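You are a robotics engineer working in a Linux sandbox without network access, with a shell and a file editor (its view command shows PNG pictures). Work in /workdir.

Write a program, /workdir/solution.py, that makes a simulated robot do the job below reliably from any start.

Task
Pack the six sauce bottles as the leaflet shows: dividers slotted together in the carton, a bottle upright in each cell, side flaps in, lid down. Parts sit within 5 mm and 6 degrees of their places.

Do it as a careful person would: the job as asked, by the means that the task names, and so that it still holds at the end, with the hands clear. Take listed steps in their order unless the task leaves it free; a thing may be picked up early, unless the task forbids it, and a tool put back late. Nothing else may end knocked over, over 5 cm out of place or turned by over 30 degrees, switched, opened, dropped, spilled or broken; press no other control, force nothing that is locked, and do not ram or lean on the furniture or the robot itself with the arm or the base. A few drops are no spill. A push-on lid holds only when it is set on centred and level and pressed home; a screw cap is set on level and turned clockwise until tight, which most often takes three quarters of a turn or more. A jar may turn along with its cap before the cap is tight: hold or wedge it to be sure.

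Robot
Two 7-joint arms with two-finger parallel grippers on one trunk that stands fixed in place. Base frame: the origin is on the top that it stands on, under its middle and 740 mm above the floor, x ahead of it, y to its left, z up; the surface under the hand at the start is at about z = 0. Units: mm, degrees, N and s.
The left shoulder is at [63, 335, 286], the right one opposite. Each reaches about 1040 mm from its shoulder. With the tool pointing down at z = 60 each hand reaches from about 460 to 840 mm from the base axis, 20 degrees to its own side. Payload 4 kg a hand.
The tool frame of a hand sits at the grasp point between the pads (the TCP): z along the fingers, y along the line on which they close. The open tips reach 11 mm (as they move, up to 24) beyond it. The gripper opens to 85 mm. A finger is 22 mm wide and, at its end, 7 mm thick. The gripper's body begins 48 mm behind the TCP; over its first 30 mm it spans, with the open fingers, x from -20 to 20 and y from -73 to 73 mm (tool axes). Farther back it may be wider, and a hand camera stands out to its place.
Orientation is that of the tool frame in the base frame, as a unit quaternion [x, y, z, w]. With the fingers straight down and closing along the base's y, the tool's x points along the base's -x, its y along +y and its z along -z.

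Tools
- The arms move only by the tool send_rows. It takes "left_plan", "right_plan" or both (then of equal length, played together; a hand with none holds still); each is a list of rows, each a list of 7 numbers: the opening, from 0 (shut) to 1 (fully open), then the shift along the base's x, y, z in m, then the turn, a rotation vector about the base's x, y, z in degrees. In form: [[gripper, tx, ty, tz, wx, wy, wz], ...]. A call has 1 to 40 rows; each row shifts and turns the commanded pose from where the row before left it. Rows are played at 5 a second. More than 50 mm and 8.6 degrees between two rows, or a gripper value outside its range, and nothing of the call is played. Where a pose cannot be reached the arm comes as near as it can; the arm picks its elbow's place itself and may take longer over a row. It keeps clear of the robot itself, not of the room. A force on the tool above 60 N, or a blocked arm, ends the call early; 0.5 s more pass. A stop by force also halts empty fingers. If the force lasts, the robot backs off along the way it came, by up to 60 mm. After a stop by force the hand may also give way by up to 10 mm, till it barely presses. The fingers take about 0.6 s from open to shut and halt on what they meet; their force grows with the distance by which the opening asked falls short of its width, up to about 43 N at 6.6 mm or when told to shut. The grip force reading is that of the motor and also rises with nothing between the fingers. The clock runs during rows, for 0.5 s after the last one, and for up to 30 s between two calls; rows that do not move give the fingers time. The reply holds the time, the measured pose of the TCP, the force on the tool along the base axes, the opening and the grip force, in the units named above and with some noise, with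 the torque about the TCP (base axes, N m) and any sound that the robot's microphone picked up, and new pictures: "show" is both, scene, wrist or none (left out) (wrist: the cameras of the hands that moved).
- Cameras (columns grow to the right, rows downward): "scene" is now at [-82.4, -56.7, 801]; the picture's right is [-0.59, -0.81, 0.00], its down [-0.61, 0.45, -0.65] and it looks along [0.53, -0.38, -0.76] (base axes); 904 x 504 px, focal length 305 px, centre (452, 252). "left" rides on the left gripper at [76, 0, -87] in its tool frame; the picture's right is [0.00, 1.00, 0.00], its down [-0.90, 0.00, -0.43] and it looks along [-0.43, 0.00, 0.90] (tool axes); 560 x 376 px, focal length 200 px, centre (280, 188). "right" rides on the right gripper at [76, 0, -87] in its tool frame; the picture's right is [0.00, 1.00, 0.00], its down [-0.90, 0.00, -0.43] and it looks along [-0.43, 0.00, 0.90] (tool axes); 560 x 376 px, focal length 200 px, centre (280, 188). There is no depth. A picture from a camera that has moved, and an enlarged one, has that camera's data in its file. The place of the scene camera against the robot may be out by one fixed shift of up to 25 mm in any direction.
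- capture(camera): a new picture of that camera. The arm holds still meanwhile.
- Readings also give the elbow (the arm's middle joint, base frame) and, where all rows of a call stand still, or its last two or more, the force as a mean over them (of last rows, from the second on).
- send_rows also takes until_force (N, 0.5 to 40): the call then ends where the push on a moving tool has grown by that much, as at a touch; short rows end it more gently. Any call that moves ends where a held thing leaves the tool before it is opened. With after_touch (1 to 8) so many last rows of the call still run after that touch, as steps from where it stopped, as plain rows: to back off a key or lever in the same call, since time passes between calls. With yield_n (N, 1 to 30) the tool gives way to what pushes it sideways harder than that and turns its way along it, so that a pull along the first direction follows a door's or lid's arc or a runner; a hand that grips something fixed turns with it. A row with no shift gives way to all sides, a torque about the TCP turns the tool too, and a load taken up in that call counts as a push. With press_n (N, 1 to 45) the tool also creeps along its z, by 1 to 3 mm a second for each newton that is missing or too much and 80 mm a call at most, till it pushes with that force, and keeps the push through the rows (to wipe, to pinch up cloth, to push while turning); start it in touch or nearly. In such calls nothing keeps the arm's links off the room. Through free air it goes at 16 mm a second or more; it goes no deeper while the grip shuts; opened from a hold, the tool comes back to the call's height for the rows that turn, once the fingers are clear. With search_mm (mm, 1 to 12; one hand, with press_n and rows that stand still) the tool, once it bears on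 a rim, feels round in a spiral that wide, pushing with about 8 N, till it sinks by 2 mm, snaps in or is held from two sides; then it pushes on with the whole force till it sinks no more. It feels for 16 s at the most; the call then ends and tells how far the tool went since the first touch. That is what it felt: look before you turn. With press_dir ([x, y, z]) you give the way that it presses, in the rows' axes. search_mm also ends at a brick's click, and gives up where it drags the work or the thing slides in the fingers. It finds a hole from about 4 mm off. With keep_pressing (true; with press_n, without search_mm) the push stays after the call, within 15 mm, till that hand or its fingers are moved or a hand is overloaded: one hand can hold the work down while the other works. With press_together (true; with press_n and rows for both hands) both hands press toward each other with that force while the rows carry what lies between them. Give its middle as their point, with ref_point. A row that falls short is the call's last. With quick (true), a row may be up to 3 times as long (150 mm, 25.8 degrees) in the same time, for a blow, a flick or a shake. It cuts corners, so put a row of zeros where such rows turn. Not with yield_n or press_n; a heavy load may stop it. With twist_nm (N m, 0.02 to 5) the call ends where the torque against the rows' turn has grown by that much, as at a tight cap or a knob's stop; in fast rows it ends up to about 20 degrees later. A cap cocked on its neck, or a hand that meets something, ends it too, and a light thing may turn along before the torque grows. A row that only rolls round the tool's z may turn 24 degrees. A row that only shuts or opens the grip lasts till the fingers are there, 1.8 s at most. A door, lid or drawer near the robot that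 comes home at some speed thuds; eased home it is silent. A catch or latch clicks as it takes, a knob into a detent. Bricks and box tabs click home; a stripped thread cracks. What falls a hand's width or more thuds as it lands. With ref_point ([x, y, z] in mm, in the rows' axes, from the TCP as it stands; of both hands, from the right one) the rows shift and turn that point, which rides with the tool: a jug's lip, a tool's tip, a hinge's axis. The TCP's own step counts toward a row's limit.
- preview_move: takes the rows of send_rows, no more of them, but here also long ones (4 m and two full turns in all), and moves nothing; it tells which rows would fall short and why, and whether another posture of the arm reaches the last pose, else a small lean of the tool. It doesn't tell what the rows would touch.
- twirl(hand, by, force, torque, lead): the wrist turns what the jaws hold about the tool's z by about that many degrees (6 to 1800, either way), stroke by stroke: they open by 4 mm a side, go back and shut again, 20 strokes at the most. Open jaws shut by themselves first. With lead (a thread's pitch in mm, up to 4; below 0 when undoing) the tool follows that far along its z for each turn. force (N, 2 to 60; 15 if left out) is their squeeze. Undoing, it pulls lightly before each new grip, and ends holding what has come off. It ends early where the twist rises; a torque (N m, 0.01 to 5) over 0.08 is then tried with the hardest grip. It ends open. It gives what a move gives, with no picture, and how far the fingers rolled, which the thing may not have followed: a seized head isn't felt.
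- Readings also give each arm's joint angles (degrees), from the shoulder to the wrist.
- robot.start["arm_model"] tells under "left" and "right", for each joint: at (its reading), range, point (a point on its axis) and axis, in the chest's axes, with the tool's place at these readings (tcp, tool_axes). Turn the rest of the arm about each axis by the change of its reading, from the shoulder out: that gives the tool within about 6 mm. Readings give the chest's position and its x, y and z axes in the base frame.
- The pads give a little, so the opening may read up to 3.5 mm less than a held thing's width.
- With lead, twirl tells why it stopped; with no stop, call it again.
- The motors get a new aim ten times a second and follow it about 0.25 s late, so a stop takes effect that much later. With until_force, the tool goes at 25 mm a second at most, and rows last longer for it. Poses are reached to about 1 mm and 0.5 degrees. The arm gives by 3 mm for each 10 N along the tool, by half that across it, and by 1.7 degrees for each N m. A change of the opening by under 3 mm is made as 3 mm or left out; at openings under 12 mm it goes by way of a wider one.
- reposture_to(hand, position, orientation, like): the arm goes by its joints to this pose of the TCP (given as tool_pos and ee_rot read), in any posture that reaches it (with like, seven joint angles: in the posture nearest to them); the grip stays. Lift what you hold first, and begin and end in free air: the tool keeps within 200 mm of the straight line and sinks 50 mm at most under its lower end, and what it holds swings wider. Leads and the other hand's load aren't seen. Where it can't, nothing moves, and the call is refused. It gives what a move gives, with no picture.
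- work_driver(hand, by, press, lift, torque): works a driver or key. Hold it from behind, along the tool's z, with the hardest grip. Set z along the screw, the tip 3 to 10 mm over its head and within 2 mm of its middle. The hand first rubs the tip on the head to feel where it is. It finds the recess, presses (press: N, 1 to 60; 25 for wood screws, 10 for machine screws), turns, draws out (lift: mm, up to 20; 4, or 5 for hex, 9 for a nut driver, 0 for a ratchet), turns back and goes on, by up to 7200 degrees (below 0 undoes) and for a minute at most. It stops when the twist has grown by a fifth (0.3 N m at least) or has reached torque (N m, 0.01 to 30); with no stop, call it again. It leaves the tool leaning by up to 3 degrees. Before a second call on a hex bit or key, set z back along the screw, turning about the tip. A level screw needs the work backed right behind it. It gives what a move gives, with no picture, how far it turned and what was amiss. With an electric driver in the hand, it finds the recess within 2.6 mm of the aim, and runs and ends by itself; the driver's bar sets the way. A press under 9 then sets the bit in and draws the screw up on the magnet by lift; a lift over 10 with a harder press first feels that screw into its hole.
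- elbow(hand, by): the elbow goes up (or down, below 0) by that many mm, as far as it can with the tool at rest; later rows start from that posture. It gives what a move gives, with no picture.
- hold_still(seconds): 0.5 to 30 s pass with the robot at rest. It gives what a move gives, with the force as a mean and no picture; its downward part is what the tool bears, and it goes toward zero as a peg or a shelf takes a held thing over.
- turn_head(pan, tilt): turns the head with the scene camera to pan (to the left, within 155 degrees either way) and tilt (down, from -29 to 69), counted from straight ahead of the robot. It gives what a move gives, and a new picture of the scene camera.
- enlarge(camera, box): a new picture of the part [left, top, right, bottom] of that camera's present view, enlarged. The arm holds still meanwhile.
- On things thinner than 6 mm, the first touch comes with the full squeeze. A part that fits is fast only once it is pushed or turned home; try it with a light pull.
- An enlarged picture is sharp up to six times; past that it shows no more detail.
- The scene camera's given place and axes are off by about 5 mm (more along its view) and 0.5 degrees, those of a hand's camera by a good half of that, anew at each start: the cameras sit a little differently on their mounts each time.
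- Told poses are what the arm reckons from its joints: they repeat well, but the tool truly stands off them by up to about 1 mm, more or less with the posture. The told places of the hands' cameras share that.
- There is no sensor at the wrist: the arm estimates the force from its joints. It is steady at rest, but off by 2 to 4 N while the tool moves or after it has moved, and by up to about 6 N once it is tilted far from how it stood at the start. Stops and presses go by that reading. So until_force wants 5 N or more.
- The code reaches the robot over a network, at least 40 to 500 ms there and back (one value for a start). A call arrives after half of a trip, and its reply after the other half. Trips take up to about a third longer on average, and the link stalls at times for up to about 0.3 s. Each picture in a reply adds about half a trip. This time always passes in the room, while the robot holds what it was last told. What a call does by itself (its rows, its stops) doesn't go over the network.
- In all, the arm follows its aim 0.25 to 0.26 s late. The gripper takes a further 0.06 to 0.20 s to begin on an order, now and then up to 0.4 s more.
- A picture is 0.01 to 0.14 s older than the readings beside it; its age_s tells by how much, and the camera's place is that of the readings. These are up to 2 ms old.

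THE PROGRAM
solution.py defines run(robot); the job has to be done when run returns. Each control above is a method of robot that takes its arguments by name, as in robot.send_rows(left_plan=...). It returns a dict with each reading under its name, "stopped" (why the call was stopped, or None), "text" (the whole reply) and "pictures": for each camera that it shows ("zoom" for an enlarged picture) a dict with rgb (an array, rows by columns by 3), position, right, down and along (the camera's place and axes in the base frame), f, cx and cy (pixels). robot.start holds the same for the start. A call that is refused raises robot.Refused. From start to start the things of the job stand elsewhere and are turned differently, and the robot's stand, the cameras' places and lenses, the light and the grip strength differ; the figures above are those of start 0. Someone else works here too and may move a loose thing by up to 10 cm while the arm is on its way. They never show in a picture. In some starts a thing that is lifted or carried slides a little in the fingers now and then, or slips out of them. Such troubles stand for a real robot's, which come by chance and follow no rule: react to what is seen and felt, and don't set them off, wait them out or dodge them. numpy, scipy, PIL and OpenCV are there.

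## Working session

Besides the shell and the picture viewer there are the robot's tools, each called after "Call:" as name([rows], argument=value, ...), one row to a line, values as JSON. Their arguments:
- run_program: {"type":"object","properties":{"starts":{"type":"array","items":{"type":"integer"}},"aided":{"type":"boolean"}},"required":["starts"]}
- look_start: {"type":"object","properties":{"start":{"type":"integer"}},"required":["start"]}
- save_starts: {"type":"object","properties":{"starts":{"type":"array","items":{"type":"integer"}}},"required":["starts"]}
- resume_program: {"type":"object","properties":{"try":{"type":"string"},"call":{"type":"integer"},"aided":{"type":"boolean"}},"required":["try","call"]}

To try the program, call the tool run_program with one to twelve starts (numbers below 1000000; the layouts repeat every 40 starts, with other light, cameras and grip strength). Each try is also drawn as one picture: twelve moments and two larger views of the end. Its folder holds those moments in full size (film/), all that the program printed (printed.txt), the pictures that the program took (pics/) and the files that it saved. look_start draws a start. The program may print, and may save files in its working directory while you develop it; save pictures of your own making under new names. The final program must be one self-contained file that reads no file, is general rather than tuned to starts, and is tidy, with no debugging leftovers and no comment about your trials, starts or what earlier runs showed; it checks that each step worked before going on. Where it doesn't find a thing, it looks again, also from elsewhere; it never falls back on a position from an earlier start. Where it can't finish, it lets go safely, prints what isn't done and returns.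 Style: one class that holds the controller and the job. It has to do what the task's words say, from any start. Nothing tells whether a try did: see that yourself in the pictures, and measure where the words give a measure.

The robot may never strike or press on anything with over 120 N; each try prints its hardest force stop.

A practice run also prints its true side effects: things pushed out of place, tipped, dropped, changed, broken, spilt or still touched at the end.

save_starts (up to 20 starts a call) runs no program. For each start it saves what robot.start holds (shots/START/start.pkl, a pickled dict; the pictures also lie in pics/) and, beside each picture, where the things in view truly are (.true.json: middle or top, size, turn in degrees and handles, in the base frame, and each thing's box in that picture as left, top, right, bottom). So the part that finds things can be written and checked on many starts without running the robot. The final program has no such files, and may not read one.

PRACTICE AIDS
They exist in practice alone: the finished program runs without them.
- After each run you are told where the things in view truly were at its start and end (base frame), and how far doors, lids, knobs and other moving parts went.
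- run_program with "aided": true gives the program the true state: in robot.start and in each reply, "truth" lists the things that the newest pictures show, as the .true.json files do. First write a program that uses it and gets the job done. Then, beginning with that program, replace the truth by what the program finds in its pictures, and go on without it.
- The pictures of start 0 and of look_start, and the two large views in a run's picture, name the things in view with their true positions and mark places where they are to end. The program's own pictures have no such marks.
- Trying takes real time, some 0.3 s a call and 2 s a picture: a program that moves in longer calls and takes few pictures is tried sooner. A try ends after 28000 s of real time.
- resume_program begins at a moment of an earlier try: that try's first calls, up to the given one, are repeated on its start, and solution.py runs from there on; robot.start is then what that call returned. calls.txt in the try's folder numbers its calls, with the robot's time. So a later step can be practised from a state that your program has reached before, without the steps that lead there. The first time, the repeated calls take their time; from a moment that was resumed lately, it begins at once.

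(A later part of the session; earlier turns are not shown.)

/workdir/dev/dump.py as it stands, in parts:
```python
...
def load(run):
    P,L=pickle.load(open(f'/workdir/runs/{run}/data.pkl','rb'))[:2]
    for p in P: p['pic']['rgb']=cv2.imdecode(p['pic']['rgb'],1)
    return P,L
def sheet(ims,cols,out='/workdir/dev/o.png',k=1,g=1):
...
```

```bash
cd /workdir/dev && cat > t.py <<'E'
from dump import *
import glob
ims=[]
for run in ('215','202','211'):
    P,L=load('028_start'+run)
    ims+=[P[-1]['pic']['rgb']]
    h=[i for i,(n,k,r) in enumerate(L) if n=='hold_still'][-1]
    print(run,[(L[i][2]['right_tool_pos'],L[i][2]['right_wrist_force'],len(L[i][1].get('right_plan',[]))) for i in (h-1,h,h+1)])
    print([t for t in L[-1][2]['truth'] if t['name']=='bottle carton lid'])
sheet(ims,3,k=.9)
for f in sorted(glob.glob('/workdir/runs/02[58]*/data.pkl')):
    P,L=pickle.load(open(f,'rb')); a=np.array([t['now'] for n,k,r in L for t in r.get('truth',[]) if t['name']=='bottle carton lid'])
    if a[-1]<40:
        b=a[:np.argmax(a<100)]; keep=[b[0]]
        for x in b:
            if abs(x-keep[-1])>.8: keep.append(x)
        print(f[23:-9],a[-1],np.round(keep).astype(int).tolist(),end=' | ')
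E
python3 t.py
```

```text
215 [([495.8, -355.4, 139.1], [-0.5, 1.9, 1.2], 16), ([496.1, -355.5, 139.2], [0.1, 1.7, 0.8], 0), ([474.9, -341.2, 202.2], [0.9, 1.1, -1.3], 31)]
[{'name': 'bottle carton lid', 'centre': [448.0, -321.0, 132.0], 'handles': [[489.0, -350.0, 148.0]], 'moves': 'turns', 'axis': [-0.58, -0.81, 0.0], 'pivot': [403.0, -289.0, 115.0], 'now': 16.2, 'shut_open': [0.0, 170.0]}]
202 [([363.9, -545.1, 139.6], [-0.1, -0.5, 2.4], 16), ([364.1, -545.2, 139.6], [0.4, -0.7, 2.2], 0), ([341.1, -539.8, 201.7], [-0.4, -1.6, -1.6], 31)]
[{'name': 'bottle carton lid', 'centre': [306.0, -531.0, 132.0], 'handles': [[355.0, -542.0, 148.0]], 'moves': 'turns', 'axis': [-0.21, -0.98, 0.0], 'pivot': [252.0, -520.0, 115.0], 'now': 16.3, 'shut_open': [0.0, 170.0]}]
211 [([373.6, -333.5, 139.4], [-0.4, -0.1, 3.8], 16), ([373.8, -333.5, 139.5], [0.5, -0.2, 3.4], 0), ([348.5, -330.1, 201.7], [2.2, 0.9, -0.5], 31)]
[{'name': 'bottle carton lid', 'centre': [311.0, -326.0, 142.0], 'handles': [[357.0, -331.0, 167.0]], 'moves': 'turns', 'axis': [-0.12, -0.99, 0.0], 'pivot': [260.0, -319.0, 115.0], 'now': 27.1, 'shut_open': [0.0, 170.0]}]
129 27.1 [112, 101] | 130 27.2 [112, 116, 117, 102] | 136 27.1 [112, 102] | 137 27.8 [112, 119, 124, 126, 102] | 138 27.1 [112, 101] | 139 27.1 [112, 115, 102] | 140 27.9 [112, 126, 128, 103] | 154 27.1 [112, 101] | 158 27.1 [112, 114, 102] | 201 27.0 [112, 102] | 202 16.3 [112, 145, 132, 133, 136, 139, 132, 102] | 204 26.3 [112, 102] | 211 27.1 [112, 102] | 212 26.4 [112, 114, 116, 102] | 213 27.1 [112, 102] | 214 27.1 [112, 102] | 215 16.2 [112, 124, 122, 112, 101] | 
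```

View /workdir/dev/o.png

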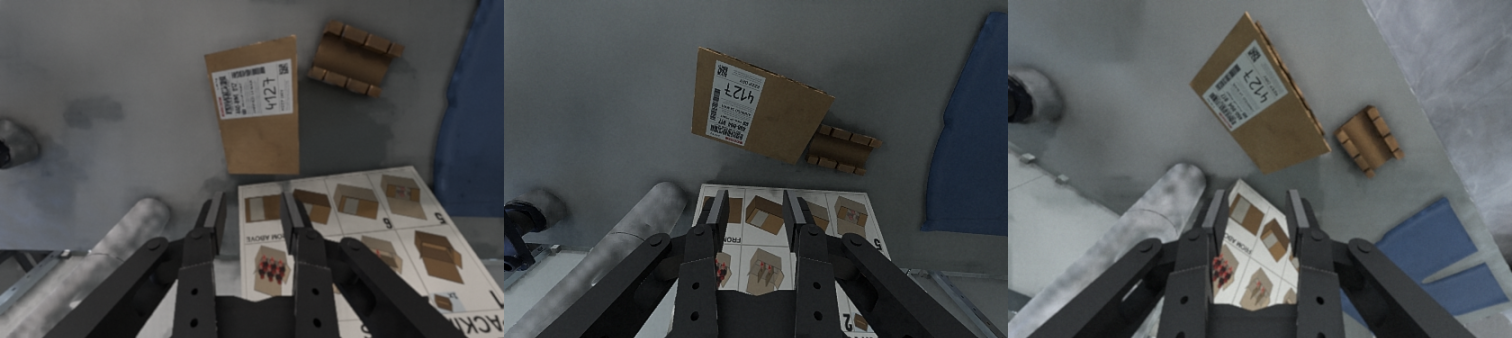

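```bash
cd /workdir && cp dev/p3.py solution.py && wc -l solution.py && sed -n 1,420p dev/p3.py
```

```text
1116 solution.py
"""Packs six sauce bottles into a carton: dividers, bottles, side flaps, lid.

The right arm does the work and its hand camera does the seeing; the left arm is parked.
Lengths are in mm and angles in degrees. A pose is a 4 x 4 matrix in the base frame, a box is
(pose of its middle, half sizes), and a grasp is the tool's pose in the frame of a part's foot.
The carton's state is (x, y, yaw, lid, first flap, second flap), with the lid on its +y side.
The rest's state is (x, y, yaw, lengthwise offset of the next divider).
"""
import itertools
from types import SimpleNamespace

import cv2
import numpy as np
from scipy.spatial.transform import Rotation

UPPER_ARM, FOREARM, WRIST = 421.0, 314.0, 309.5
JAWS, TIP, PAD = 85.0, 24.0, 12.0  # full opening; finger tips and pad middles beyond the TCP
JOINT_LOW = np.array([-170, -100, 20, -150, 10, -200])  # all joints but the third, which is planned at 0
JOINT_HIGH = np.array([95, 120, 144, 150, 113, 200])
DOWN = np.diag([1.0, -1.0, -1.0, 1.0])
CRUISE = 250.0  # height that clears the open lid
CELLS = [(-58, 29), (58, 29), (0, 29), (-58, -29), (58, -29), (0, -29)]
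MIDDLE_CELLS = {(0, 29), (0, -29)}
DIVIDERS = [SimpleNamespace(half=84.5, slot=45, seat=(0, 0, 3, 0), grips=(0, -52, 52)),
            SimpleNamespace(half=55.5, slot=0, seat=(-29, 0, 3, 90), grips=(-20, 20, -30, 30, -39, 39)),
            SimpleNamespace(half=55.5, slot=-45, seat=(29, 0, 3, 90), grips=(-20, 20, -30, 30, -39, 39))]
CAP = 93.0  # height of a cap's middle over the bottle's foot
CAP_WIDTH, BODY_WIDTH = 26.4, 47.0
CAP_TILTS = (0, -10, -20, -28, 10, 20, 28, -36, 36)
# Rings round a bottle by radius (negative: its far side) and height, and how red and how light they should look.
BANDS = [(-12, 101, 0.5, 0), (-14.5, 105, -0.5, 0), (12.5, 87, 0.5, 0), (14, 82, -0.5, 0), (21, 62, 0, -0.3),
         (23.5, 52, -0.5, -0.4), (23.5, 47.5, 1, 0), (23.5, 43, -0.5, 0.4), (23.5, 20, -0.4, 0.3), (23.5, 14, 0.4, 0)]
CARTON_SPREAD = (20, 20, 10, 10, 10, 10)
REST_SPREAD = (20, 20, 10, 2)
SEATED = 16.0  # a part may have slid this far down the fingers when it meets the carton's floor


class BottlePacker:
    def __init__(self, robot):
        self.robot = robot
        self.reading = robot.start
        self.shoulder, self.left_shoulder = (
            np.add(robot.start["chest position"], [*robot.start["arm_model"][hand]["point"][0][:2], 0])
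            for hand in ("right", "left"))
        self.opening = JAWS
        self.mount = np.zeros(6)
        self.carton = np.array([0.0, 0.0, 0.0, 112.0, 118.0, 118.0])
        self.rest = None
        self.bottles = []
        self.fallen = []
        self.stands = []
        self.seated = 0
        self.filled = []
        self.offsets = {}
        self.jostled = set()
        self.load = None
        self.setbacks = 0

    # ------------------------------------------------------------------ shapes

    @staticmethod
    def frame(x=0, y=0, z=0, rz=0, ry=0, rx=0):
        (cz, cy, cx), (sz, sy, sx) = np.cos(np.radians([rz, ry, rx])), np.sin(np.radians([rz, ry, rx]))
        return np.array([[cz * cy, cz * sy * sx - sz * cx, cz * sy * cx + sz * sx, x],
                         [sz * cy, sz * sy * sx + cz * cx, sz * sy * cx - cz * sx, y],
                         [-sy, cy * sx, cy * cx, z],
                         [0, 0, 0, 1]])

    @staticmethod
    def apply(pose, points):
        return np.asarray(points) @ pose[:3, :3].T + pose[:3, 3]

    def above(self, pose, height):
        return self.frame(z=height) @ pose

    def standing(self, state):
        return self.frame(state[0], state[1], 0, state[2])

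    def pivoted(self, grasp, tilt):
        return grasp @ self.frame(z=PAD, ry=tilt) @ self.frame(z=-PAD)

    @staticmethod
    def tilt(grasp):
        return np.degrees(np.arctan2(grasp[0, 2], grasp[0, 0]))

    def cap_grasp(self, tilt):
        return self.pivoted(self.frame(z=109) @ DOWN, tilt)

    def lid_frame(self, state, angle):
        return self.standing(state) @ self.frame(0, 58, 115.5, rx=90 - angle)

    def carton_boxes(self, state):
        base = self.standing(state)
        boxes = [(base @ self.frame(z=1.5), (87, 58, 1.5))]
        boxes += [(base @ self.frame(y=58 * side, z=57), (88.5, 1.5, 57)) for side in (-1, 1)]
        boxes += [(base @ self.frame(x=87 * side, z=55.5), (1.5, 56.5, 55.5)) for side in (-1, 1)]
        boxes.append((self.lid_frame(state, state[3]) @ self.frame(0, 0.5, 58), (88.2, 1.5, 58.4)))
        for side, angle in zip((-1, 1), state[4:]):
            flap = base @ self.frame(87 * side, 0, 112.5, ry=side * (angle - 90))
            boxes.append((flap @ self.frame(z=22.5), (1.5, 54.2, 23)))
        return boxes

    def divider_stand(self, state, index):
        return self.standing(state) @ self.frame(state[3] * (index == self.seated), DIVIDERS[index].slot, 8)

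    def divider_boxes(self, foot, index):
        return [(foot @ self.frame(z=42), (DIVIDERS[index].half, 1.5, 42))]

    def rest_boxes(self, state):
        base = self.standing(state)
        boxes = [(base @ self.frame(z=4), (42, 70, 4))]
        boxes += [(base @ self.frame(x, y, 16), (8, length, 8)) for x in (-34, 34)
                  for y, length in ((-59, 11), (-22.5, 19.5), (22.5, 19.5), (59, 11))]
        for index in range(self.seated + bool(self.load), len(DIVIDERS)):
            boxes += self.divider_boxes(self.divider_stand(state, index), index)
        return boxes

    def bottle_boxes(self, foot):
        return [(foot @ self.frame(z=35), (22, 22, 35)), (foot @ self.frame(z=87), (12, 12, 17))]

    def loose_boxes(self, without=None):
        feet = [self.frame(*spot) for spot in self.bottles if spot is not without] + self.fallen
        return [box for foot in feet for box in self.bottle_boxes(foot)]

    @staticmethod
    def hand_spans(width):
        """Low and high corners, in the tool frame, of boxes round the fingers, palm, camera, wrist and links."""
        half = width / 2
        spans = [(-11, 11, half + 7, -14, 24), (-7.5, 7.5, half + 13, -17, 17), (-14, 14, half + 16, -38, -15),
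                 (-20, 20, half + 18, -85, -38), (-54, 97, 15, -130, -80), (-38, 38, 38, -130, -88),
                 (-42, 77, 46, -175, -130), (-42, 42, 42, -350, -175)]
        knuckle = 62 + half / 4
        spans += [(-12, 12, np.interp(z, (-92, -76, -62, -22), (42, knuckle, knuckle, half + 31)), z - 4, z + 4)
                  for z in range(-88, -23, 8)]
        spans = np.array(spans)
        return spans[:, [0, 2, 3]] * [1, -1, 1], spans[:, [1, 2, 4]]

    def cloud(self, boxes, spacing):
        clouds = []
        for pose, half in boxes:
            step = max(spacing, min(half) / 2)
            axes = [np.linspace(-size, size, int(2 * size / step) + 2) if size > 4 else [0.0] for size in half]
            clouds.append(self.apply(pose, np.stack(np.meshgrid(*axes), -1).reshape(-1, 3)))
        return np.concatenate(clouds)

    def obstacles(self, without=None, lowest=55):
        """Points of all that the hand has to keep off: carton, contents, loose bottles, mast and arm bases."""
        base = self.standing(self.carton)
        boxes = self.carton_boxes(self.carton) + self.loose_boxes(without)
        for index in range(self.seated):
            boxes += self.divider_boxes(base @ self.frame(*DIVIDERS[index].seat), index)
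        for cell in self.filled:
            boxes += self.bottle_boxes(base @ self.frame(*cell, 3))
        boxes += [(self.frame(z=105), (85, 32, 15)), (self.frame(z=115, ry=-14) @ self.frame(z=250), (32, 32, 250))]
        angle, height = np.mgrid[0:6.2:0.4, 10:700:25].reshape(2, -1)
        columns = [np.c_[x + 72 * np.cos(angle), y + 72 * np.sin(angle), height]
                   for x, y, _ in (self.shoulder, self.left_shoulder)]
        cloud = np.concatenate([self.cloud(boxes, 7), *columns])
        return cloud[cloud[:, 2] > lowest]

    # ------------------------------------------------------------------ seeing

    def look(self):
        """A white-balanced picture of the hand camera, its colour layers and what the hand hides in it."""
        shot = self.robot.capture(camera="right")["pictures"]["right"]
        rgb = cv2.GaussianBlur(shot["rgb"].astype(np.float32), (0, 0), 0.7) + 2
        tint = np.log(rgb / rgb[..., 1:2]).reshape(-1, 3)
        cast = np.abs(tint).max(1)
        rgb /= np.exp(np.median(tint[cast <= max(0.15, np.percentile(cast, 5))], axis=0))
        red, yellow = np.log(rgb[..., 0] / rgb[..., 1]), np.log(rgb[..., 1] / rgb[..., 2])
        pose = np.eye(4)
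        pose[:3] = np.transpose([shot[key] for key in ("right", "down", "along", "position")])
        blind = [(self.tool() @ self.frame(*(low + high) / 2), (high - low) / 2 + 2)
                 for low, high in zip(*self.hand_spans(self.width())) if high[0] < 40]
        if self.load:
            foot = self.tool() @ np.linalg.inv(self.load.grasp)
            blind += [(foot @ middle, np.add(half, (14, 3, 10))) for middle, half in self.load.boxes]
        return SimpleNamespace(
            rgb=rgb, card=np.minimum.reduce([(yellow - 0.06) / 0.2, red / 0.12, (0.5 - red) / 0.1]).clip(0, 1),
            yellow=rgb[..., 1] - rgb[..., 2], red=red - 0.8 * yellow.clip(0),
            pose=pose, blind=blind, focal=shot["f"], centre=np.array([shot["cx"], shot["cy"]]) - 0.5)

    def camera(self, view):
        return view.pose @ self.frame(*self.mount)

    def sample(self, view, layer, points):
        """The layer's values where a two-dimensional array of points shows; NaN outside the picture."""
        local = self.apply(np.linalg.inv(self.camera(view)), points)
        pixels = local[..., :2] / local[..., 2:].clip(1) * view.focal + view.centre
        return cv2.remap(layer, pixels.clip(-9, 9999).astype(np.float32), None, cv2.INTER_LINEAR,
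                         borderValue=(np.nan,) * 3)

    @staticmethod
    def covered(eye, points, boxes):
        """Whether the rays from the eye through the points meet a box."""
        hit = np.zeros(points.shape[:-1], bool)
        for pose, half in boxes:
            origin, ray = (eye - pose[:3, 3]) @ pose[:3, :3], (points - eye) @ pose[:3, :3] + 1e-9
            middle, spread = -origin / ray, np.abs(half / ray)
            hit |= (middle + spread).min(-1) > (middle - spread).max(-1).clip(0)
        return hit

    def outline(self, eye, boxes):
        """Points on the boxes' silhouettes: box number, place in the unit box, place in the room, outward normal."""
        edges = []
        for owner, (pose, half) in enumerate(boxes):
            origin = (eye - pose[:3, 3]) @ pose[:3, :3]
            for axis, first, second in itertools.product(range(3), (-1, 1), (-1, 1)):
                signs = np.roll([0, first, second], axis)
                if (signs * origin > half).sum() == 1:
                    count = int(half[axis] / 2) + 1
                    spots = signs + np.outer((np.arange(count) * 2 + 1) / count - 1, np.eye(3)[axis])
                    normal = np.cross(np.eye(3)[axis], signs * half - origin)
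                    normal *= np.sign(normal @ (signs * half)) / np.linalg.norm(normal)
                    edges.append(([owner] * count, np.c_[spots, np.ones(count)], self.apply(pose, spots * half),
                                  [pose[:3, :3] @ normal] * count))
        return [np.concatenate(column) for column in zip(*edges)]

    def trace(self, view, boxes, others, reach):
        """Seeks the border of the card colour within so many pixels of the boxes' free outline."""
        camera = self.camera(view)
        eye = camera[:3, 3]
        owners, spots, points, normals = self.outline(eye, boxes)
        pixel = ((points - eye) @ camera[:3, 2]).clip(1)[:, None] / view.focal
        outward = pixel * normals
        free = ~self.covered(eye, points + np.multiply.outer([0.3, 1.5, 3], outward), boxes + others).any(0)
        free &= ~self.covered(eye, points + np.multiply.outer([-4, 0, 4], outward), view.blind).any(0)
        steps = np.arange(-reach - 4, reach + 4.1, 0.5)
        lines = points[:, None] + steps[:, None] * outward[:, None]
        card, yellow = self.sample(view, view.card, lines), self.sample(view, view.yellow, lines)
        free &= np.isfinite(card[:, np.abs(steps) <= 4]).all(1)
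        steps = steps[4:-4]
        gate = np.nan_to_num(card[:, 2:-6] - card[:, 8:]).clip(0)
        drop = np.nan_to_num(yellow[:, 3:-5] - yellow[:, 5:-3]).clip(0)
        peak = np.argmax(gate ** 2 * drop ** 0.5 * np.exp(-(steps / reach) ** 2 / 2), axis=1)
        weight = drop ** 4 * (np.abs(steps - steps[peak, None]) <= 1.5) + 1e-9
        found = free & (gate[np.arange(len(peak)), peak] > 0.35)
        return SimpleNamespace(owners=owners[found], spots=spots[found], expected=free.sum(),
                               planes=(normals @ camera[:3, :3] / pixel)[found],
                               offset=(weight @ steps / weight.sum(1))[found])

    def fit(self, views, model, state, spread, others, reaches=(8, 4, 2, 2), calibrate=False):
        """Moves a model onto the card borders in the views. Gives its state and the share of its outline that fits.

        With calibrate, the camera's place on the hand is fitted as well.
        """
        size = len(state)
        start = np.r_[state, self.mount] if calibrate else np.array(state, float)
        spread = np.r_[spread, [3] * 3, [0.4] * 3] if calibrate else np.array(spread, float)

        def offsets(trial, traces):
            if calibrate:
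                self.mount = trial[size:]
            poses = np.array([pose * [*half, 1] for pose, half in model(trial[:size])])
            return np.concatenate([
                np.einsum("ni,nij,nj->n", edge.planes, (np.linalg.inv(self.camera(view)) @ poses)[edge.owners, :3],
                          edge.spots) for view, edge in zip(views, traces)])

        values = start
        for reach in reaches:
            traces = [self.trace(view, model(values[:size]), others, reach) for view in views]
            slopes = np.transpose([offsets(values + step, traces) for step in np.eye(len(values)) * 0.01]) / 0.01
            seen = np.concatenate([edge.offset for edge in traces])
            change = np.zeros(len(values))
            for scale in np.geomspace(reach, 0.5, 6):
                weighted = slopes.T / (1 + ((seen - slopes @ change) / scale) ** 2) / 2
                change = np.linalg.solve(weighted @ slopes + np.diag(spread ** -2),
                                         weighted @ seen - (values - start) / spread ** 2)
            values = values + change
            misses = np.abs(seen - offsets(values, traces))
        return values[:size], (misses < 1.2).sum() / (sum(edge.expected for edge in traces) + 10)

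    def search(self, views, model, shape, spread, others):
        """Finds a card model anywhere in reach: votes of the card colour give guesses, their fits decide."""
        step = 10
        floor = np.mgrid[-450:900:step, -900:1000:step, :1].T[0] + [*self.shoulder[:2], 0]
        core = [(pose, np.maximum(np.subtract(half, 6), 1)) for pose, half in model([0, 0, 0, *shape])]
        inside = self.cloud(core, 30)
        cards = []
        for view in views:
            pixels = np.indices(view.card.shape[::-1]).T
            rays = np.dstack([pixels - view.centre, np.full(view.card.shape, view.focal)])
            hidden = self.covered(view.pose[:3, 3], self.apply(view.pose, rays), view.blind + others)
            cards.append(np.where(hidden, np.float32("nan"), view.card))
        layers = []
        for height in range(0, int(inside[:, 2].max()) + step, step):
            votes = np.ma.masked_invalid([self.sample(view, card, floor + [0, 0, height])
                                          for view, card in zip(views, cards)])
            layers.append((votes.mean(0) + votes.min(0)).filled(0.5) / 2)
        guesses = []
        for yaw in range(0, 360, 10):
            cells = np.rint(self.apply(self.frame(rz=yaw), inside) / step).astype(int)
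            score = sum(np.roll(layers[z], (-y, -x), (0, 1)) for x, y, z in cells) / len(cells)
            peaks = score == cv2.dilate(score, np.ones((5, 5)))
            peaks &= (score > 0.27) & (np.linalg.norm(floor - [*self.shoulder[:2], 0], axis=-1) < 760)
            guesses += [(value, [*spot[:2], yaw, *shape]) for value, spot in zip(score[peaks], floor[peaks])]
        fits = [self.fit(views, model, guess, spread, others, (8, 4, 2)) for _, guess in sorted(guesses)[-24:]]
        return max(fits, key=lambda fit: fit[1], default=(None, 0))

    def patches(self, view):
        """For each whole red patch of a view: the eye, the ray to its middle and its solid angle."""
        camera = self.camera(view)
        mask = cv2.morphologyEx((view.red > 0.3).astype(np.uint8), cv2.MORPH_OPEN, np.ones((3, 3)))
        count, labels = cv2.connectedComponents(mask)
        for label in range(1, count):
            pixels = np.argwhere(labels == label)[:, ::-1]
            rays = np.c_[(pixels - view.centre) / view.focal, np.ones(len(pixels))]
            lengths = np.linalg.norm(rays, axis=1)
            ray = camera[:3, :3] @ (lengths ** -4 @ rays)
            ray /= np.linalg.norm(ray)
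            if ray[2] < -0.3 and pixels.min() > 0 and (pixels.max(0) + 1 < labels.shape[::-1]).all():
                yield np.r_[camera[:3, 3], ray, (lengths ** -3).sum() / view.focal ** 2]

    @staticmethod
    def as_caps(patches, height):
        """Where red patches would be as bottle caps at a height, and their sizes as a share of a cap's."""
        eyes, rays, angles = np.split(np.reshape(patches, (-1, 7)).T, [3, 6])
        distances = (height - eyes[2]) / rays[2]
        return (eyes + distances * rays).T, angles[0] * distances ** 2 / 550 / (np.hypot(*rays[:2]) - rays[2])

    def find_caps(self, views):
        """Gives the places in the room at which views from different sides agree on a cap, with those views."""
        seen = [(patch, view) for view in views for patch in self.patches(view)]
        while seen:
            patches = np.array([patch for patch, _ in seen])
            rays = patches[:, 3:6]
            groups = []
            for height in CAP + np.arange(-75, 60, 3):
                places, sizes = self.as_caps(patches, height)
                votes = (1 - ((places - places[:, None]) ** 2).sum(-1) / 100).clip(0) * (abs(sizes - 1) < 0.7)
                crossing = ((votes > 0) & (rays @ rays.T < 0.98)).any(1) * votes.diagonal()
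                scores = (votes.sum(1) + 0.5 * (height == CAP)) * crossing
                members = votes[scores.argmax()] > 0
                groups.append((scores.max(), places[members], members))
            score, places, members = max(groups, key=lambda group: group[0])
            if not score:
                return
            yield np.median(places, axis=0), [view for _, view in itertools.compress(seen, members)]
            seen = list(itertools.compress(seen, ~members))

    def likeness(self, view, feet):
        """How much a view shows of a bottle's cap, dark shoulder and label at each of the poses: up to about 2."""
        eyes = np.linalg.inv(feet) @ self.camera(view)[:, 3]
        angle = np.arctan2(eyes[:, 1:2], eyes[:, :1]) + np.tile(np.linspace(-1, 1, 13), len(BANDS))
        radius, height, red, light = np.repeat(BANDS, 13, axis=0).T
        skin = np.stack(np.broadcast_arrays(radius * np.cos(angle), radius * np.sin(angle), height, 1), -1)
        skin = skin @ np.swapaxes(feet[:, :3], 1, 2)
        red = self.sample(view, view.red.clip(0, 0.7), skin) @ red / 13
        light = np.log(self.sample(view, view.rgb[..., 2], skin)) @ light / 13
        return np.nan_to_num(red + 0.7 * np.tanh(light / 0.7))

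    def bottle_under(self, cap, views):
        """The foot pose that best suits the bottle of a cap, upright or not, and its likeness in its two best views."""
        def likest(poses):
            likeness = np.sort([self.likeness(view, poses @ self.frame(z=-CAP)) for view in views], axis=0)
            choice = likeness.sum(0).argmax()
            return poses[choice], likeness[-2:, choice].mean()

        pose, likeness = likest([self.frame(*cap, heading, lean) for heading in range(0, 360, 6)
                                 for lean in (range(0, 140, 6) if cap[2] > 35 else [90])])
        for step in (3, 2, 2, 1, 1):
            pose, likeness = likest([pose @ self.frame(x, y, z, 0, 2 * ry, 2 * rx)
                                     for x, y, z, ry, rx in itertools.product((-step, 0, step), repeat=5)])
        return pose @ self.frame(z=-CAP), likeness

    def find_bottles(self, views):
        """Sorts the bottles that the views show into packed, standing and fallen ones."""
        standing, fallen = [], []
        for cap, witnesses in self.find_caps(views):
            local = (cap[:2] - self.carton[:2]) @ self.standing(self.carton)[:2, :2]
            inside = (np.abs(local) < (100, 70)).all()
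            cells = [cell for cell in CELLS if np.linalg.norm(local - cell) < 9 and -8 < cap[2] - CAP < 16]
            if not inside and abs(cap[2] - CAP) < 10:
                standing.append(cap[:2])
            elif (np.abs(local) < (140, 110)).all() or cap[2] < CAP:
                foot, likeness = self.bottle_under(cap, witnesses)
                if cells and (foot[2, 2] > 0.9 or likeness < 1.3):
                    self.filled += set(cells) - set(self.filled)
                elif likeness > 0.7:
                    fallen.append((likeness, foot))
        self.bottles = standing[:self.bottles_due()]
        fallen.sort(key=lambda item: -item[0])
        self.fallen = [foot for _, foot in fallen[:self.bottles_due() - len(self.bottles)]]
        self.stands = max(self.stands, list(self.bottles), key=len)

    def free_cells(self):
        return [cell for cell in CELLS if cell not in self.filled]

    def bottles_due(self):
        return len(self.free_cells()) - (bool(self.load) and self.seated == len(DIVIDERS))

    def confirm(self, support, needed, thing):
        """Each setback has been followed by a new survey, so it takes less to confirm what that found."""
        if support < max(needed - 0.1 * self.setbacks, 0.35):
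            raise RuntimeError(f"{thing} is not where it was")

    def see_carton(self):
        view = self.look()
        others = self.rest_boxes(self.rest) + self.loose_boxes()
        state, support = self.fit([view], self.carton_boxes, self.carton, CARTON_SPREAD, others, (12, 6, 3, 2))
        self.confirm(support, 0.62, "the carton")
        self.carton = state
        return view

    def see_hinges(self, views):
        """Fits the carton anew, trying the whole range of each of its hinges."""
        others = self.rest_boxes(self.rest) + self.loose_boxes()
        for hinge in (3, 4, 5):
            trials = [np.r_[self.carton[:hinge], angle, self.carton[hinge + 1:]]
                      for angle in (self.carton[hinge], 30, 60, 90, 115, 140, 165)]
            fits = [self.fit(views, self.carton_boxes, trial, CARTON_SPREAD, others, (10, 4, 2)) for trial in trials]
            state, support = max(fits, key=lambda fit: fit[1])
            self.carton = state if support > fits[0][1] + 0.02 else fits[0][0]

    def see_rest(self, views):
        others = self.carton_boxes(self.carton) + self.loose_boxes()
        state, _ = self.fit(views, self.rest_boxes, self.rest, REST_SPREAD, others)
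        self.confirm(self.fit(views[-1:], self.rest_boxes, state, REST_SPREAD, others, (2,))[1], 0.5, "the rest")
        self.rest = state
```

```bash
cd /workdir && sed -n 420,800p dev/p3.py
```

```text
    def see_cap(self, spot, needed=True):
        """The place of the cap near the spot; the spot itself where the cap is hidden in part."""
        for place, size in zip(*self.as_caps(list(self.patches(self.look())), CAP)):
            if np.linalg.norm(place[:2] - spot) < 15 and abs(size - 1) < 0.7:
                return place[:2] if 0.85 < size < 1.35 else spot
        if needed:
            raise RuntimeError("a bottle is not where it should be")
        return spot

    def see_slip(self, view):
        """Corrects the grasp where the held bottle has slid or swung in the fingers. Tells whether it has swung."""
        grasp = self.load.grasp
        if self.tilt(grasp) > 15:  # the bottle's shoulder hides its label
            return False
        trials = [grasp] + [self.frame(z=slide) @ self.pivoted(grasp, swing) for slide in range(-6, 13)
                            for swing in range(-20, round(15 - self.tilt(grasp)))]
        likeness = self.likeness(view, self.tool() @ np.linalg.inv(trials))
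        if likeness.max() > max(likeness[0] + 0.3, 1.05):
            self.load.grasp = trials[likeness.argmax()]
        return abs(self.tilt(self.load.grasp) - self.tilt(grasp)) > 4.5

    def see_offsets(self):
        """Measures by the far rim of each cap how far the packed bottles stand off the middles of their cells."""
        views = self.circle(self.carton[:2])
        self.see_carton()
        self.see_hinges(views)
        shifts = np.mgrid[-8:8.1:0.5, -8:8.1:0.5, :1].T.reshape(-1, 1, 3)
        for cell in CELLS:
            top = self.standing(self.carton) @ self.frame(*cell, 106)
            contrast = 0
            for view in views:
                eye = np.linalg.inv(top) @ self.camera(view)[:, 3]
                angle = np.arctan2(-eye[1], -eye[0]) + np.linspace(-1.6, 1.6, 25)
                rim = np.c_[np.cos(angle), np.sin(angle), np.zeros(25)]
                inner, outer = (self.sample(view, view.rgb, self.apply(top, shifts + size * rim)) for size in (11, 14))
                contrast += np.nansum((inner - outer) @ (1, -1.8, 0.8), axis=1)
            self.offsets[cell] = shifts[contrast.argmax(), 0, :2]

    def astray(self):
        """The cells whose bottles are not known to stand well between straight dividers."""
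        return [cell for cell in CELLS if cell in self.jostled
                or np.linalg.norm(self.offsets.get(cell, np.inf)) > 3.6 + 0.4 * self.setbacks]

    def circle(self, spot, headings=(-110, 0, 110)):
        """Views of a spot from above, with the camera turned to each of the headings."""
        radial = np.degrees(np.arctan2(*(spot - self.shoulder[:2])[::-1]))
        views = []
        for heading in headings:
            poses = [self.frame(*spot, 114, radial + heading + turn) @ DOWN @ self.frame(ry=tilt)
                     @ self.frame(-34, 0, -170 - self.hanging())
                     for turn, tilt in itertools.product((0, 20, -20, 40, -40, 90, -90, 180), (0, 10, -10, 20, -20))]
            self.travel(max(poses, key=lambda pose: min(self.slack([pose]), 1)))
            views.append(self.look())
        return views

    def survey(self):
        """Finds the carton, the rest and the bottles; while one is missing, it looks from further places."""
        views = []
        for azimuths, turn, out in ((range(80, -60, -27), 90, 380), (range(-100, 80, 35), 0, 340),
                                    (range(70, -70, -27), -90, 460)):
            for azimuth in azimuths:
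                self.travel(self.station(azimuth, turn, out), opening=0 if self.load else JAWS)
                views.append(self.look())
            state, support = self.search(views, self.carton_boxes, self.carton[3:], CARTON_SPREAD, [])
            if support > 0.3:
                views += self.circle(state[:2])
                state, support = self.fit(views, self.carton_boxes, state, CARTON_SPREAD, [], (12, 8, 4, 2, 2), True)
            missing = "the carton" if support < 0.6 else None
            if missing:
                self.mount = np.zeros(6)
                continue
            self.carton = state
            self.find_bottles(views)
            if self.seated + bool(self.load) < len(DIVIDERS):
                others = self.carton_boxes(self.carton) + self.loose_boxes()
                state, support = self.search(views, self.rest_boxes, [0], REST_SPREAD, others)
                missing = "the next divider" if support < 0.5 else None
                if missing:
                    continue
                self.rest = state
            self.see_hinges(views[-3:])
            if len(self.bottles + self.fallen) == self.bottles_due():
                break
        if missing:
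            raise RuntimeError(f"{missing} is nowhere to be seen")

    # ------------------------------------------------------------------ planning

    def posture(self, poses):
        """Joint angles for tool poses, with the elbow straight above the line from shoulder to wrist."""
        wrist = poses[..., :3, 3] - WRIST * poses[..., :3, 2] - self.shoulder
        azimuth = np.arctan2(wrist[..., 1], wrist[..., 0])
        bend = ((wrist ** 2).sum(-1) - UPPER_ARM ** 2 - FOREARM ** 2) / (2 * UPPER_ARM * FOREARM)
        elbow = np.arccos(np.clip(bend, -1, 1))
        lean = (np.arctan2(np.hypot(wrist[..., 0], wrist[..., 1]), wrist[..., 2])
                - np.arctan2(FOREARM * np.sin(elbow), UPPER_ARM + FOREARM * np.cos(elbow)))
        forearm = Rotation.from_euler("ZY", np.stack([azimuth, lean + elbow], -1)).as_matrix()
        local = np.swapaxes(forearm, -1, -2) @ poses[..., :3, :3]
        roll = np.arctan2(-local[..., 1, 2], local[..., 0, 2])
        pitch = np.arccos(np.clip(local[..., 2, 2], -1, 1))
        spin = np.arctan2(local[..., 2, 1], local[..., 2, 0])
        return np.degrees(np.stack([azimuth, lean, elbow, roll, pitch, spin], -1))

    def slack(self, poses):
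        """The least angle that a joint has to spare along the poses."""
        joints = self.posture(np.array(poses))
        joints[:, -1] = np.unwrap(joints[:, -1], period=360)
        return np.minimum(joints - JOINT_LOW, JOINT_HIGH - joints).min()

    def room(self, poses, width, cloud):
        """The least gap from the hand to the cloud and the table along the poses; the finger tips may come nearer."""
        low, high = self.hand_spans(width)
        least = 30.0
        for pose in poses:
            local = (cloud - pose[:3, 3]) @ pose[:3, :3]
            local = local[(np.abs(local[:, :2]) < (126, 100)).all(1) & (local[:, 2] < 54)]
            gaps = np.maximum(low.T[:, None] - local.T[..., None], local.T[..., None] - high.T[:, None]).max(0)
            gaps = np.vstack([gaps, pose[2, 3] + np.minimum(low * pose[2, :3], high * pose[2, :3]).sum(1)])
            gaps[:, :2] += 5
            least = gaps.min(initial=least)
        return least

    def merit(self, poses, width, cloud):
        """Rates a path by its room and slack: about 8 where both are ample, below 0 where the hand would touch."""
        slack = self.slack(poses)
        if slack < 0:
            return slack - 100
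        room = self.room(poses, width, cloud)
        spin = abs(self.posture(poses[0])[-1])
        return min(slack * 3, room, 8) + min(slack, room, 30) / 30 - spin / 200 - max(spin - 165, 0) / 10

    def best(self, feet, grasp, width, cloud, aside=(0, 0)):
        """The merit and number of the foot pose from which a part is best raised, or onto which it is lowered."""
        steps = [self.frame(), self.frame(z=28)] + [self.frame(*aside, z) for z in (35, 60, 85, 110, 140, 235)]
        merits = [self.merit([step @ foot @ grasp for step in steps], width, cloud) for foot in feet]
        return max(merits), int(np.argmax(merits))

    def aside(self, spot):
        """The sideways step that takes the way down to a spot out from under the lid."""
        edge = self.lid_frame(self.carton, self.carton[3]) @ self.frame(z=116)
        along = np.clip((spot - edge[:2, 3]) @ edge[:2, 0], -88, 88)
        away = spot - self.apply(edge, [along, 0, 0])[:2]
        gaps = [np.linalg.norm(spot - other) - 54 for other in self.bottles if other is not spot]
        return away / np.linalg.norm(away) * np.clip(min([95 - np.linalg.norm(away), *gaps]), 0, 50)

    def plan_divider_seat(self, index, grasp, cloud):
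        seats = [self.frame(*DIVIDERS[index].seat) @ self.frame(rz=flip) for flip in (0, 180)]
        merit, choice = self.best(self.standing(self.carton) @ seats, grasp, 13, cloud)
        return SimpleNamespace(merit=merit, seat=seats[choice])

    def plan_divider(self, index):
        cloud = self.obstacles()
        stand = self.divider_stand(self.rest, index)
        aside = self.aside(stand[:2, 3])
        turns = [self.frame(), self.frame(rz=180)]
        plans = []
        for tilt, offset in itertools.product(range(-32, 33, 8), DIVIDERS[index].grips):
            grasp = self.pivoted(self.frame(offset, 0, 84.5) @ DOWN, tilt)
            pick, choice = self.best(stand @ turns, grasp, 20, cloud, aside)
            place = self.plan_divider_seat(index, grasp, cloud).merit
            plans.append(SimpleNamespace(rank=pick + place - abs(tilt) / 8 - abs(offset) / 12,
                                         merit=min(pick, place), turn=turns[choice], grasp=grasp, aside=aside))
        return max(plans, key=lambda plan: plan.rank)

    def plan_cell(self, grasp, cloud):
        plans = []
        for cell in self.free_cells():
            seats = [self.frame(*cell, 3, heading) for heading in range(0, 360, 15)]
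            merit, choice = self.best(self.standing(self.carton) @ seats, grasp, 34, cloud)
            plans.append(SimpleNamespace(merit=merit, seat=seats[choice], cell=cell))
            if merit > 5:
                break
        return max(plans, key=lambda plan: plan.merit)

    def plan_bottle(self, spot):
        cloud = self.obstacles(without=spot)
        aside = self.aside(spot)
        turns = [self.frame(rz=heading) for heading in range(0, 360, 15)]
        plans = []
        for tilt in CAP_TILTS:
            grasp = self.cap_grasp(tilt)
            merit, choice = self.best(self.frame(*spot) @ turns, grasp, 46, cloud, aside)
            if merit > -5:
                merit = min(merit, self.plan_cell(grasp, cloud).merit)
            plans.append(SimpleNamespace(merit=merit - abs(tilt) / 20, turn=turns[choice], grasp=grasp,
                                         aside=aside, spot=spot))
            if merit > 5:
                break
        return max(plans, key=lambda plan: plan.merit)

    def plan_stand(self, grasp, width, cloud):
        """Where to stand a held bottle among the places where bottles stood; failing that, where to lay it."""
        spots = [(first + second) / 2 for first, second in itertools.combinations_with_replacement(self.stands, 2)]
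        gaps = np.array([np.linalg.norm(cloud[:, :2] - spot, axis=1).min() for spot in spots])
        plans = []
        for attitude, cost in ((self.frame(), 0), (self.frame(z=24, ry=90 * np.sign(grasp[0, 2] or 1)), 9)):
            for index in np.argsort(-gaps)[:6]:
                feet = [self.frame(*spots[index], 0, heading) @ attitude @ self.frame(z=-50 * bool(cost))
                        for heading in range(0, 360, 20)]
                merit, choice = self.best(feet, grasp, width + 14, cloud)
                merit = min(merit, gaps[index] - (60 if cost else 30))
                plans.append(SimpleNamespace(merit=merit - cost, foot=feet[choice]))
                if merit > 7:
                    return max(plans, key=lambda plan: plan.merit)
        return max(plans, key=lambda plan: plan.merit)

    def plan_rescue(self, foot):
        """The best way to a grip on a fallen bottle, by its body or by its cap."""
        cloud = self.obstacles(lowest=0)
        aside = self.aside(self.apply(foot, [0, 0, 50])[:2]) * (foot[2, 3] < 55)
        grips = [(40, BODY_WIDTH, tilt) for tilt in (-90, -75, -60, -45, 45, 60, 75, 90)]
        grips += [(CAP, CAP_WIDTH, tilt) for tilt in range(-90, 1, 15)]
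        plans = []
        for height, width, tilt in grips:
            grasp = self.pivoted(self.frame(z=height + PAD) @ DOWN, tilt) @ self.frame(z=-2)
            place = self.plan_stand(grasp, width, cloud).merit
            for heading in range(0, 360, 10):
                turned = foot @ self.frame(rz=heading)
                way = [self.frame(*aside, 10) @ turned @ grasp @ self.frame(z=-60), turned @ grasp @ self.frame(z=-45),
                       turned @ grasp]
                path = [*way, turned @ grasp @ self.frame(z=-20), self.above(way[0], 70), self.above(way[0], 140)]
                merit = self.merit(path, width + 14, cloud) if way[0][2, 2] < -0.55 else -100
                plans.append(SimpleNamespace(rank=2 * merit + place - abs(tilt) / 15 + width / 10 + 3 * -way[0][2, 2],
                                             merit=merit, foot=turned, way=way, width=width))
        return max(plans, key=lambda plan: plan.rank)

    def roomier_shift(self):
        """A small shift of the carton that frees the parts which stand too near its lid or flaps, if any do."""
        home = self.carton
        corners = [self.apply(self.standing(self.rest), [x, y, 0])[:2] for x in (-30, 0, 30) for y in (-45, 45)]
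        spots = np.array([*self.bottles, *corners])
        rated = []
        for shift in [np.zeros(2)] + [36 * self.frame(rz=heading)[:2, 0] for heading in range(0, 360, 30)]:
            self.carton = home + [*shift, 0, 0, 0, 0]
            outside = np.abs((spots - self.carton[:2]) @ self.standing(home)[:2, :2]) - (88.5, 59.5)
            if not rated or np.linalg.norm(outside.clip(0), axis=1).min() > 40:
                plans = [self.plan_divider(2), *map(self.plan_bottle, self.bottles)]
                rated.append((sum(np.clip(plan.merit, -30, 4) for plan in plans) - shift.any(), shift))
                if len(rated) == 1 and min(plan.merit for plan in plans) > 2:
                    break
        self.carton = home
        return max(rated, key=lambda item: item[0])[1]

    # ------------------------------------------------------------------ moving

    def tool(self):
        pose = self.frame(*self.reading["right_tool_pos"])
        pose[:3, :3] = Rotation.from_quat(self.reading["right_ee_rot"]).as_matrix()
        return pose

    def width(self):
        return self.reading["right_width"]

    def hanging(self):
        return self.load.grasp[2, 3] if self.load else TIP

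    def play(self, *poses, start=None, opening=None, speed=220, rest=0, **options):
        """Takes the tool through the poses in straight lines and tells whether it got there."""
        if opening is not None:
            self.opening = opening
        rows = []
        for here, there in itertools.pairwise([self.tool() if start is None else start, *poses]):
            shift = there[:3, 3] - here[:3, 3]
            turn = Rotation.from_matrix(there[:3, :3] @ here[:3, :3].T).as_rotvec(degrees=True)
            count = int(max(np.linalg.norm(shift) * 5 / speed, np.linalg.norm(turn) / 8.5)) + 1
            rows += [[self.opening / JAWS, *(shift / count / 1000).tolist(), *(turn / count).tolist()]] * count
        rows += [[self.opening / JAWS] + [0.0] * 6] * rest
        for first in range(0, len(rows), 40):
            self.reading = self.robot.send_rows(right_plan=rows[first:first + 40], **options)
            if self.load and self.width() < self.load.width / 2:
                self.load = None
                raise RuntimeError("a part slipped out of the fingers")
            if self.reading["stopped"] or "out of reach" in self.reading["text"]:
                return False
        return True

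    def move(self, *poses, **options):
        if not self.play(*poses, **options):
            raise RuntimeError(self.reading["stopped"] or "a pose is out of the arm's reach")

    def feel(self, *poses, beyond=0, force=8, speed=25):
        """Goes slowly through the poses until a touch. Gives the height that is left above the last."""
        self.play(*poses[:-1], self.above(poses[-1], -beyond), speed=speed, until_force=force)
        return self.tool()[2, 3] - poses[-1][2, 3]

    def reposture(self, pose):
        """Goes to the pose by the joints, which also brings a wandered elbow back."""
        try:
            self.reading = self.robot.reposture_to(
                hand="right", position=pose[:3, 3].tolist(),
                orientation=Rotation.from_matrix(pose[:3, :3]).as_quat().tolist(),
                like=np.insert(self.posture(pose), 2, 0).clip(-170, 170).tolist())
        except self.robot.Refused:
            return False
        return not self.reading["stopped"]

    def sweep(self, goal):
        """Goes straight to the goal but round the shoulder, turning the tool the way that its last joint allows."""
        ends = np.array([self.tool(), goal])
        joints = self.posture(ends)
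        joints[0, -1] += 360 * round((self.reading["right_joint angles"][-1] - joints[0, -1]) / 360)
        wrists = ends[:, :3, 3] - WRIST * ends[:, :3, 2] - self.shoulder
        radii = np.hypot(*wrists.T[:2])
        arc, yaw = np.diff([joints[:, 0], joints[:, 0] + joints[:, -1]]).ravel()
        tilt = Rotation.from_matrix((ends[0].T @ self.frame(rz=-yaw) @ ends[1])[:3, :3]).as_rotvec()
        count = max(np.linalg.norm(wrists[1] - wrists[0]) / 36, abs(arc) / 6, abs(yaw) / 8)
        path = []
        for share in np.linspace(0, 1, int(count) + 2)[1:]:
            blend = np.array([1 - share, share])
            out = max(np.sinc(arc / 180) / (blend * np.sinc(blend * arc / 180) / radii).sum(), min(*radii, 270))
            wrist = self.shoulder + self.apply(self.frame(rz=blend @ joints[:, 0]), [out, 0, blend @ wrists[:, 2]])
            pose = self.frame(rz=share * yaw) @ ends[0]
            pose[:3, :3] = pose[:3, :3] @ Rotation.from_rotvec(share * tilt).as_matrix()
            pose[:3, 3] = wrist + WRIST * pose[:3, 2]
            path.append(pose)
        return self.play(*path)

    def raised(self, pose):
        """The pose lifted till the hand and its load clear the lid, or as far as the arm can lift it."""
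        for rise in np.arange(CRUISE + max(self.hanging(), 55) - pose[2, 3], 0, -5):
            if self.slack([self.above(pose, rise)]) > 0:
                return self.above(pose, rise)
        return pose

    def rise(self):
        self.play(self.raised(self.tool()), rest=2)

    def travel(self, goal, opening=None):
        """Rises and crosses over to the pose raised above the goal."""
        goal = self.raised(goal)
        if self.raised(self.tool())[2, 3] > self.tool()[2, 3] + 5:
            self.rise()
        ways = (self.sweep, self.reposture) if self.load else (self.reposture, self.sweep)
        if not any(way(goal) for way in ways):
            raise RuntimeError("the arm finds no way to its next place")
        self.move(goal, opening=opening, rest=2)

    def station(self, azimuth, turn=0, out=380):
        return self.frame(*self.shoulder[:2], 500, azimuth) @ self.frame(out, rz=turn) @ DOWN

    def park_left(self):
        lift = np.clip(350 - self.reading["left_tool_pos"][2], 0, 400)
        self.robot.send_rows(left_plan=[[1.0, 0.0, 0.0, float(lift) / 10000, 0.0, 0.0, 0.0]] * 10)
        pose = self.frame(*self.left_shoulder[:2], 500, 55) @ self.frame(380) @ DOWN
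        self.reading = self.robot.reposture_to(
            hand="left", position=pose[:3, 3].tolist(),
            orientation=Rotation.from_matrix(pose[:3, :3]).as_quat().tolist(),
            like=np.insert(self.posture(self.station(-55)), 2, 0).tolist())

    # ------------------------------------------------------------------ handling parts

    def way_down(self, pick, aside):
        return [self.frame(*aside, 35) @ pick, self.above(pick, 28), pick]

    def take(self, foot, way, boxes, width):
        """Follows the way to a part, grips it, checks the grip and lifts the part clear of its place."""
        self.move(*way[:2], speed=60)
        try:
            if self.feel(way[2]) > 4:
                raise RuntimeError("the fingers met something above a part")
            self.move(opening=0, rest=4)
            if not 0.6 * width < self.width() < width + 2:
                self.move(opening=width + 18, rest=3)
                raise RuntimeError("the fingers missed a part")
            grasp = np.linalg.inv(foot) @ self.tool()
            grasp = self.frame(grasp[0, 3], 0, grasp[2, 3]) @ DOWN @ self.frame(ry=self.tilt(grasp))
            self.load = SimpleNamespace(grasp=grasp, boxes=boxes, width=width, way=way[:2], pick=self.tool())
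        finally:
            self.move(way[1], way[0], speed=60)

    def release(self, opening):
        self.load = None
        self.play(opening=opening, rest=4)

    def put_back(self):
        """Sets the held part down where it was taken."""
        load = self.load
        self.travel(load.way[0])
        self.move(self.above(load.way[0], 40))
        self.move(*load.way, speed=60)
```

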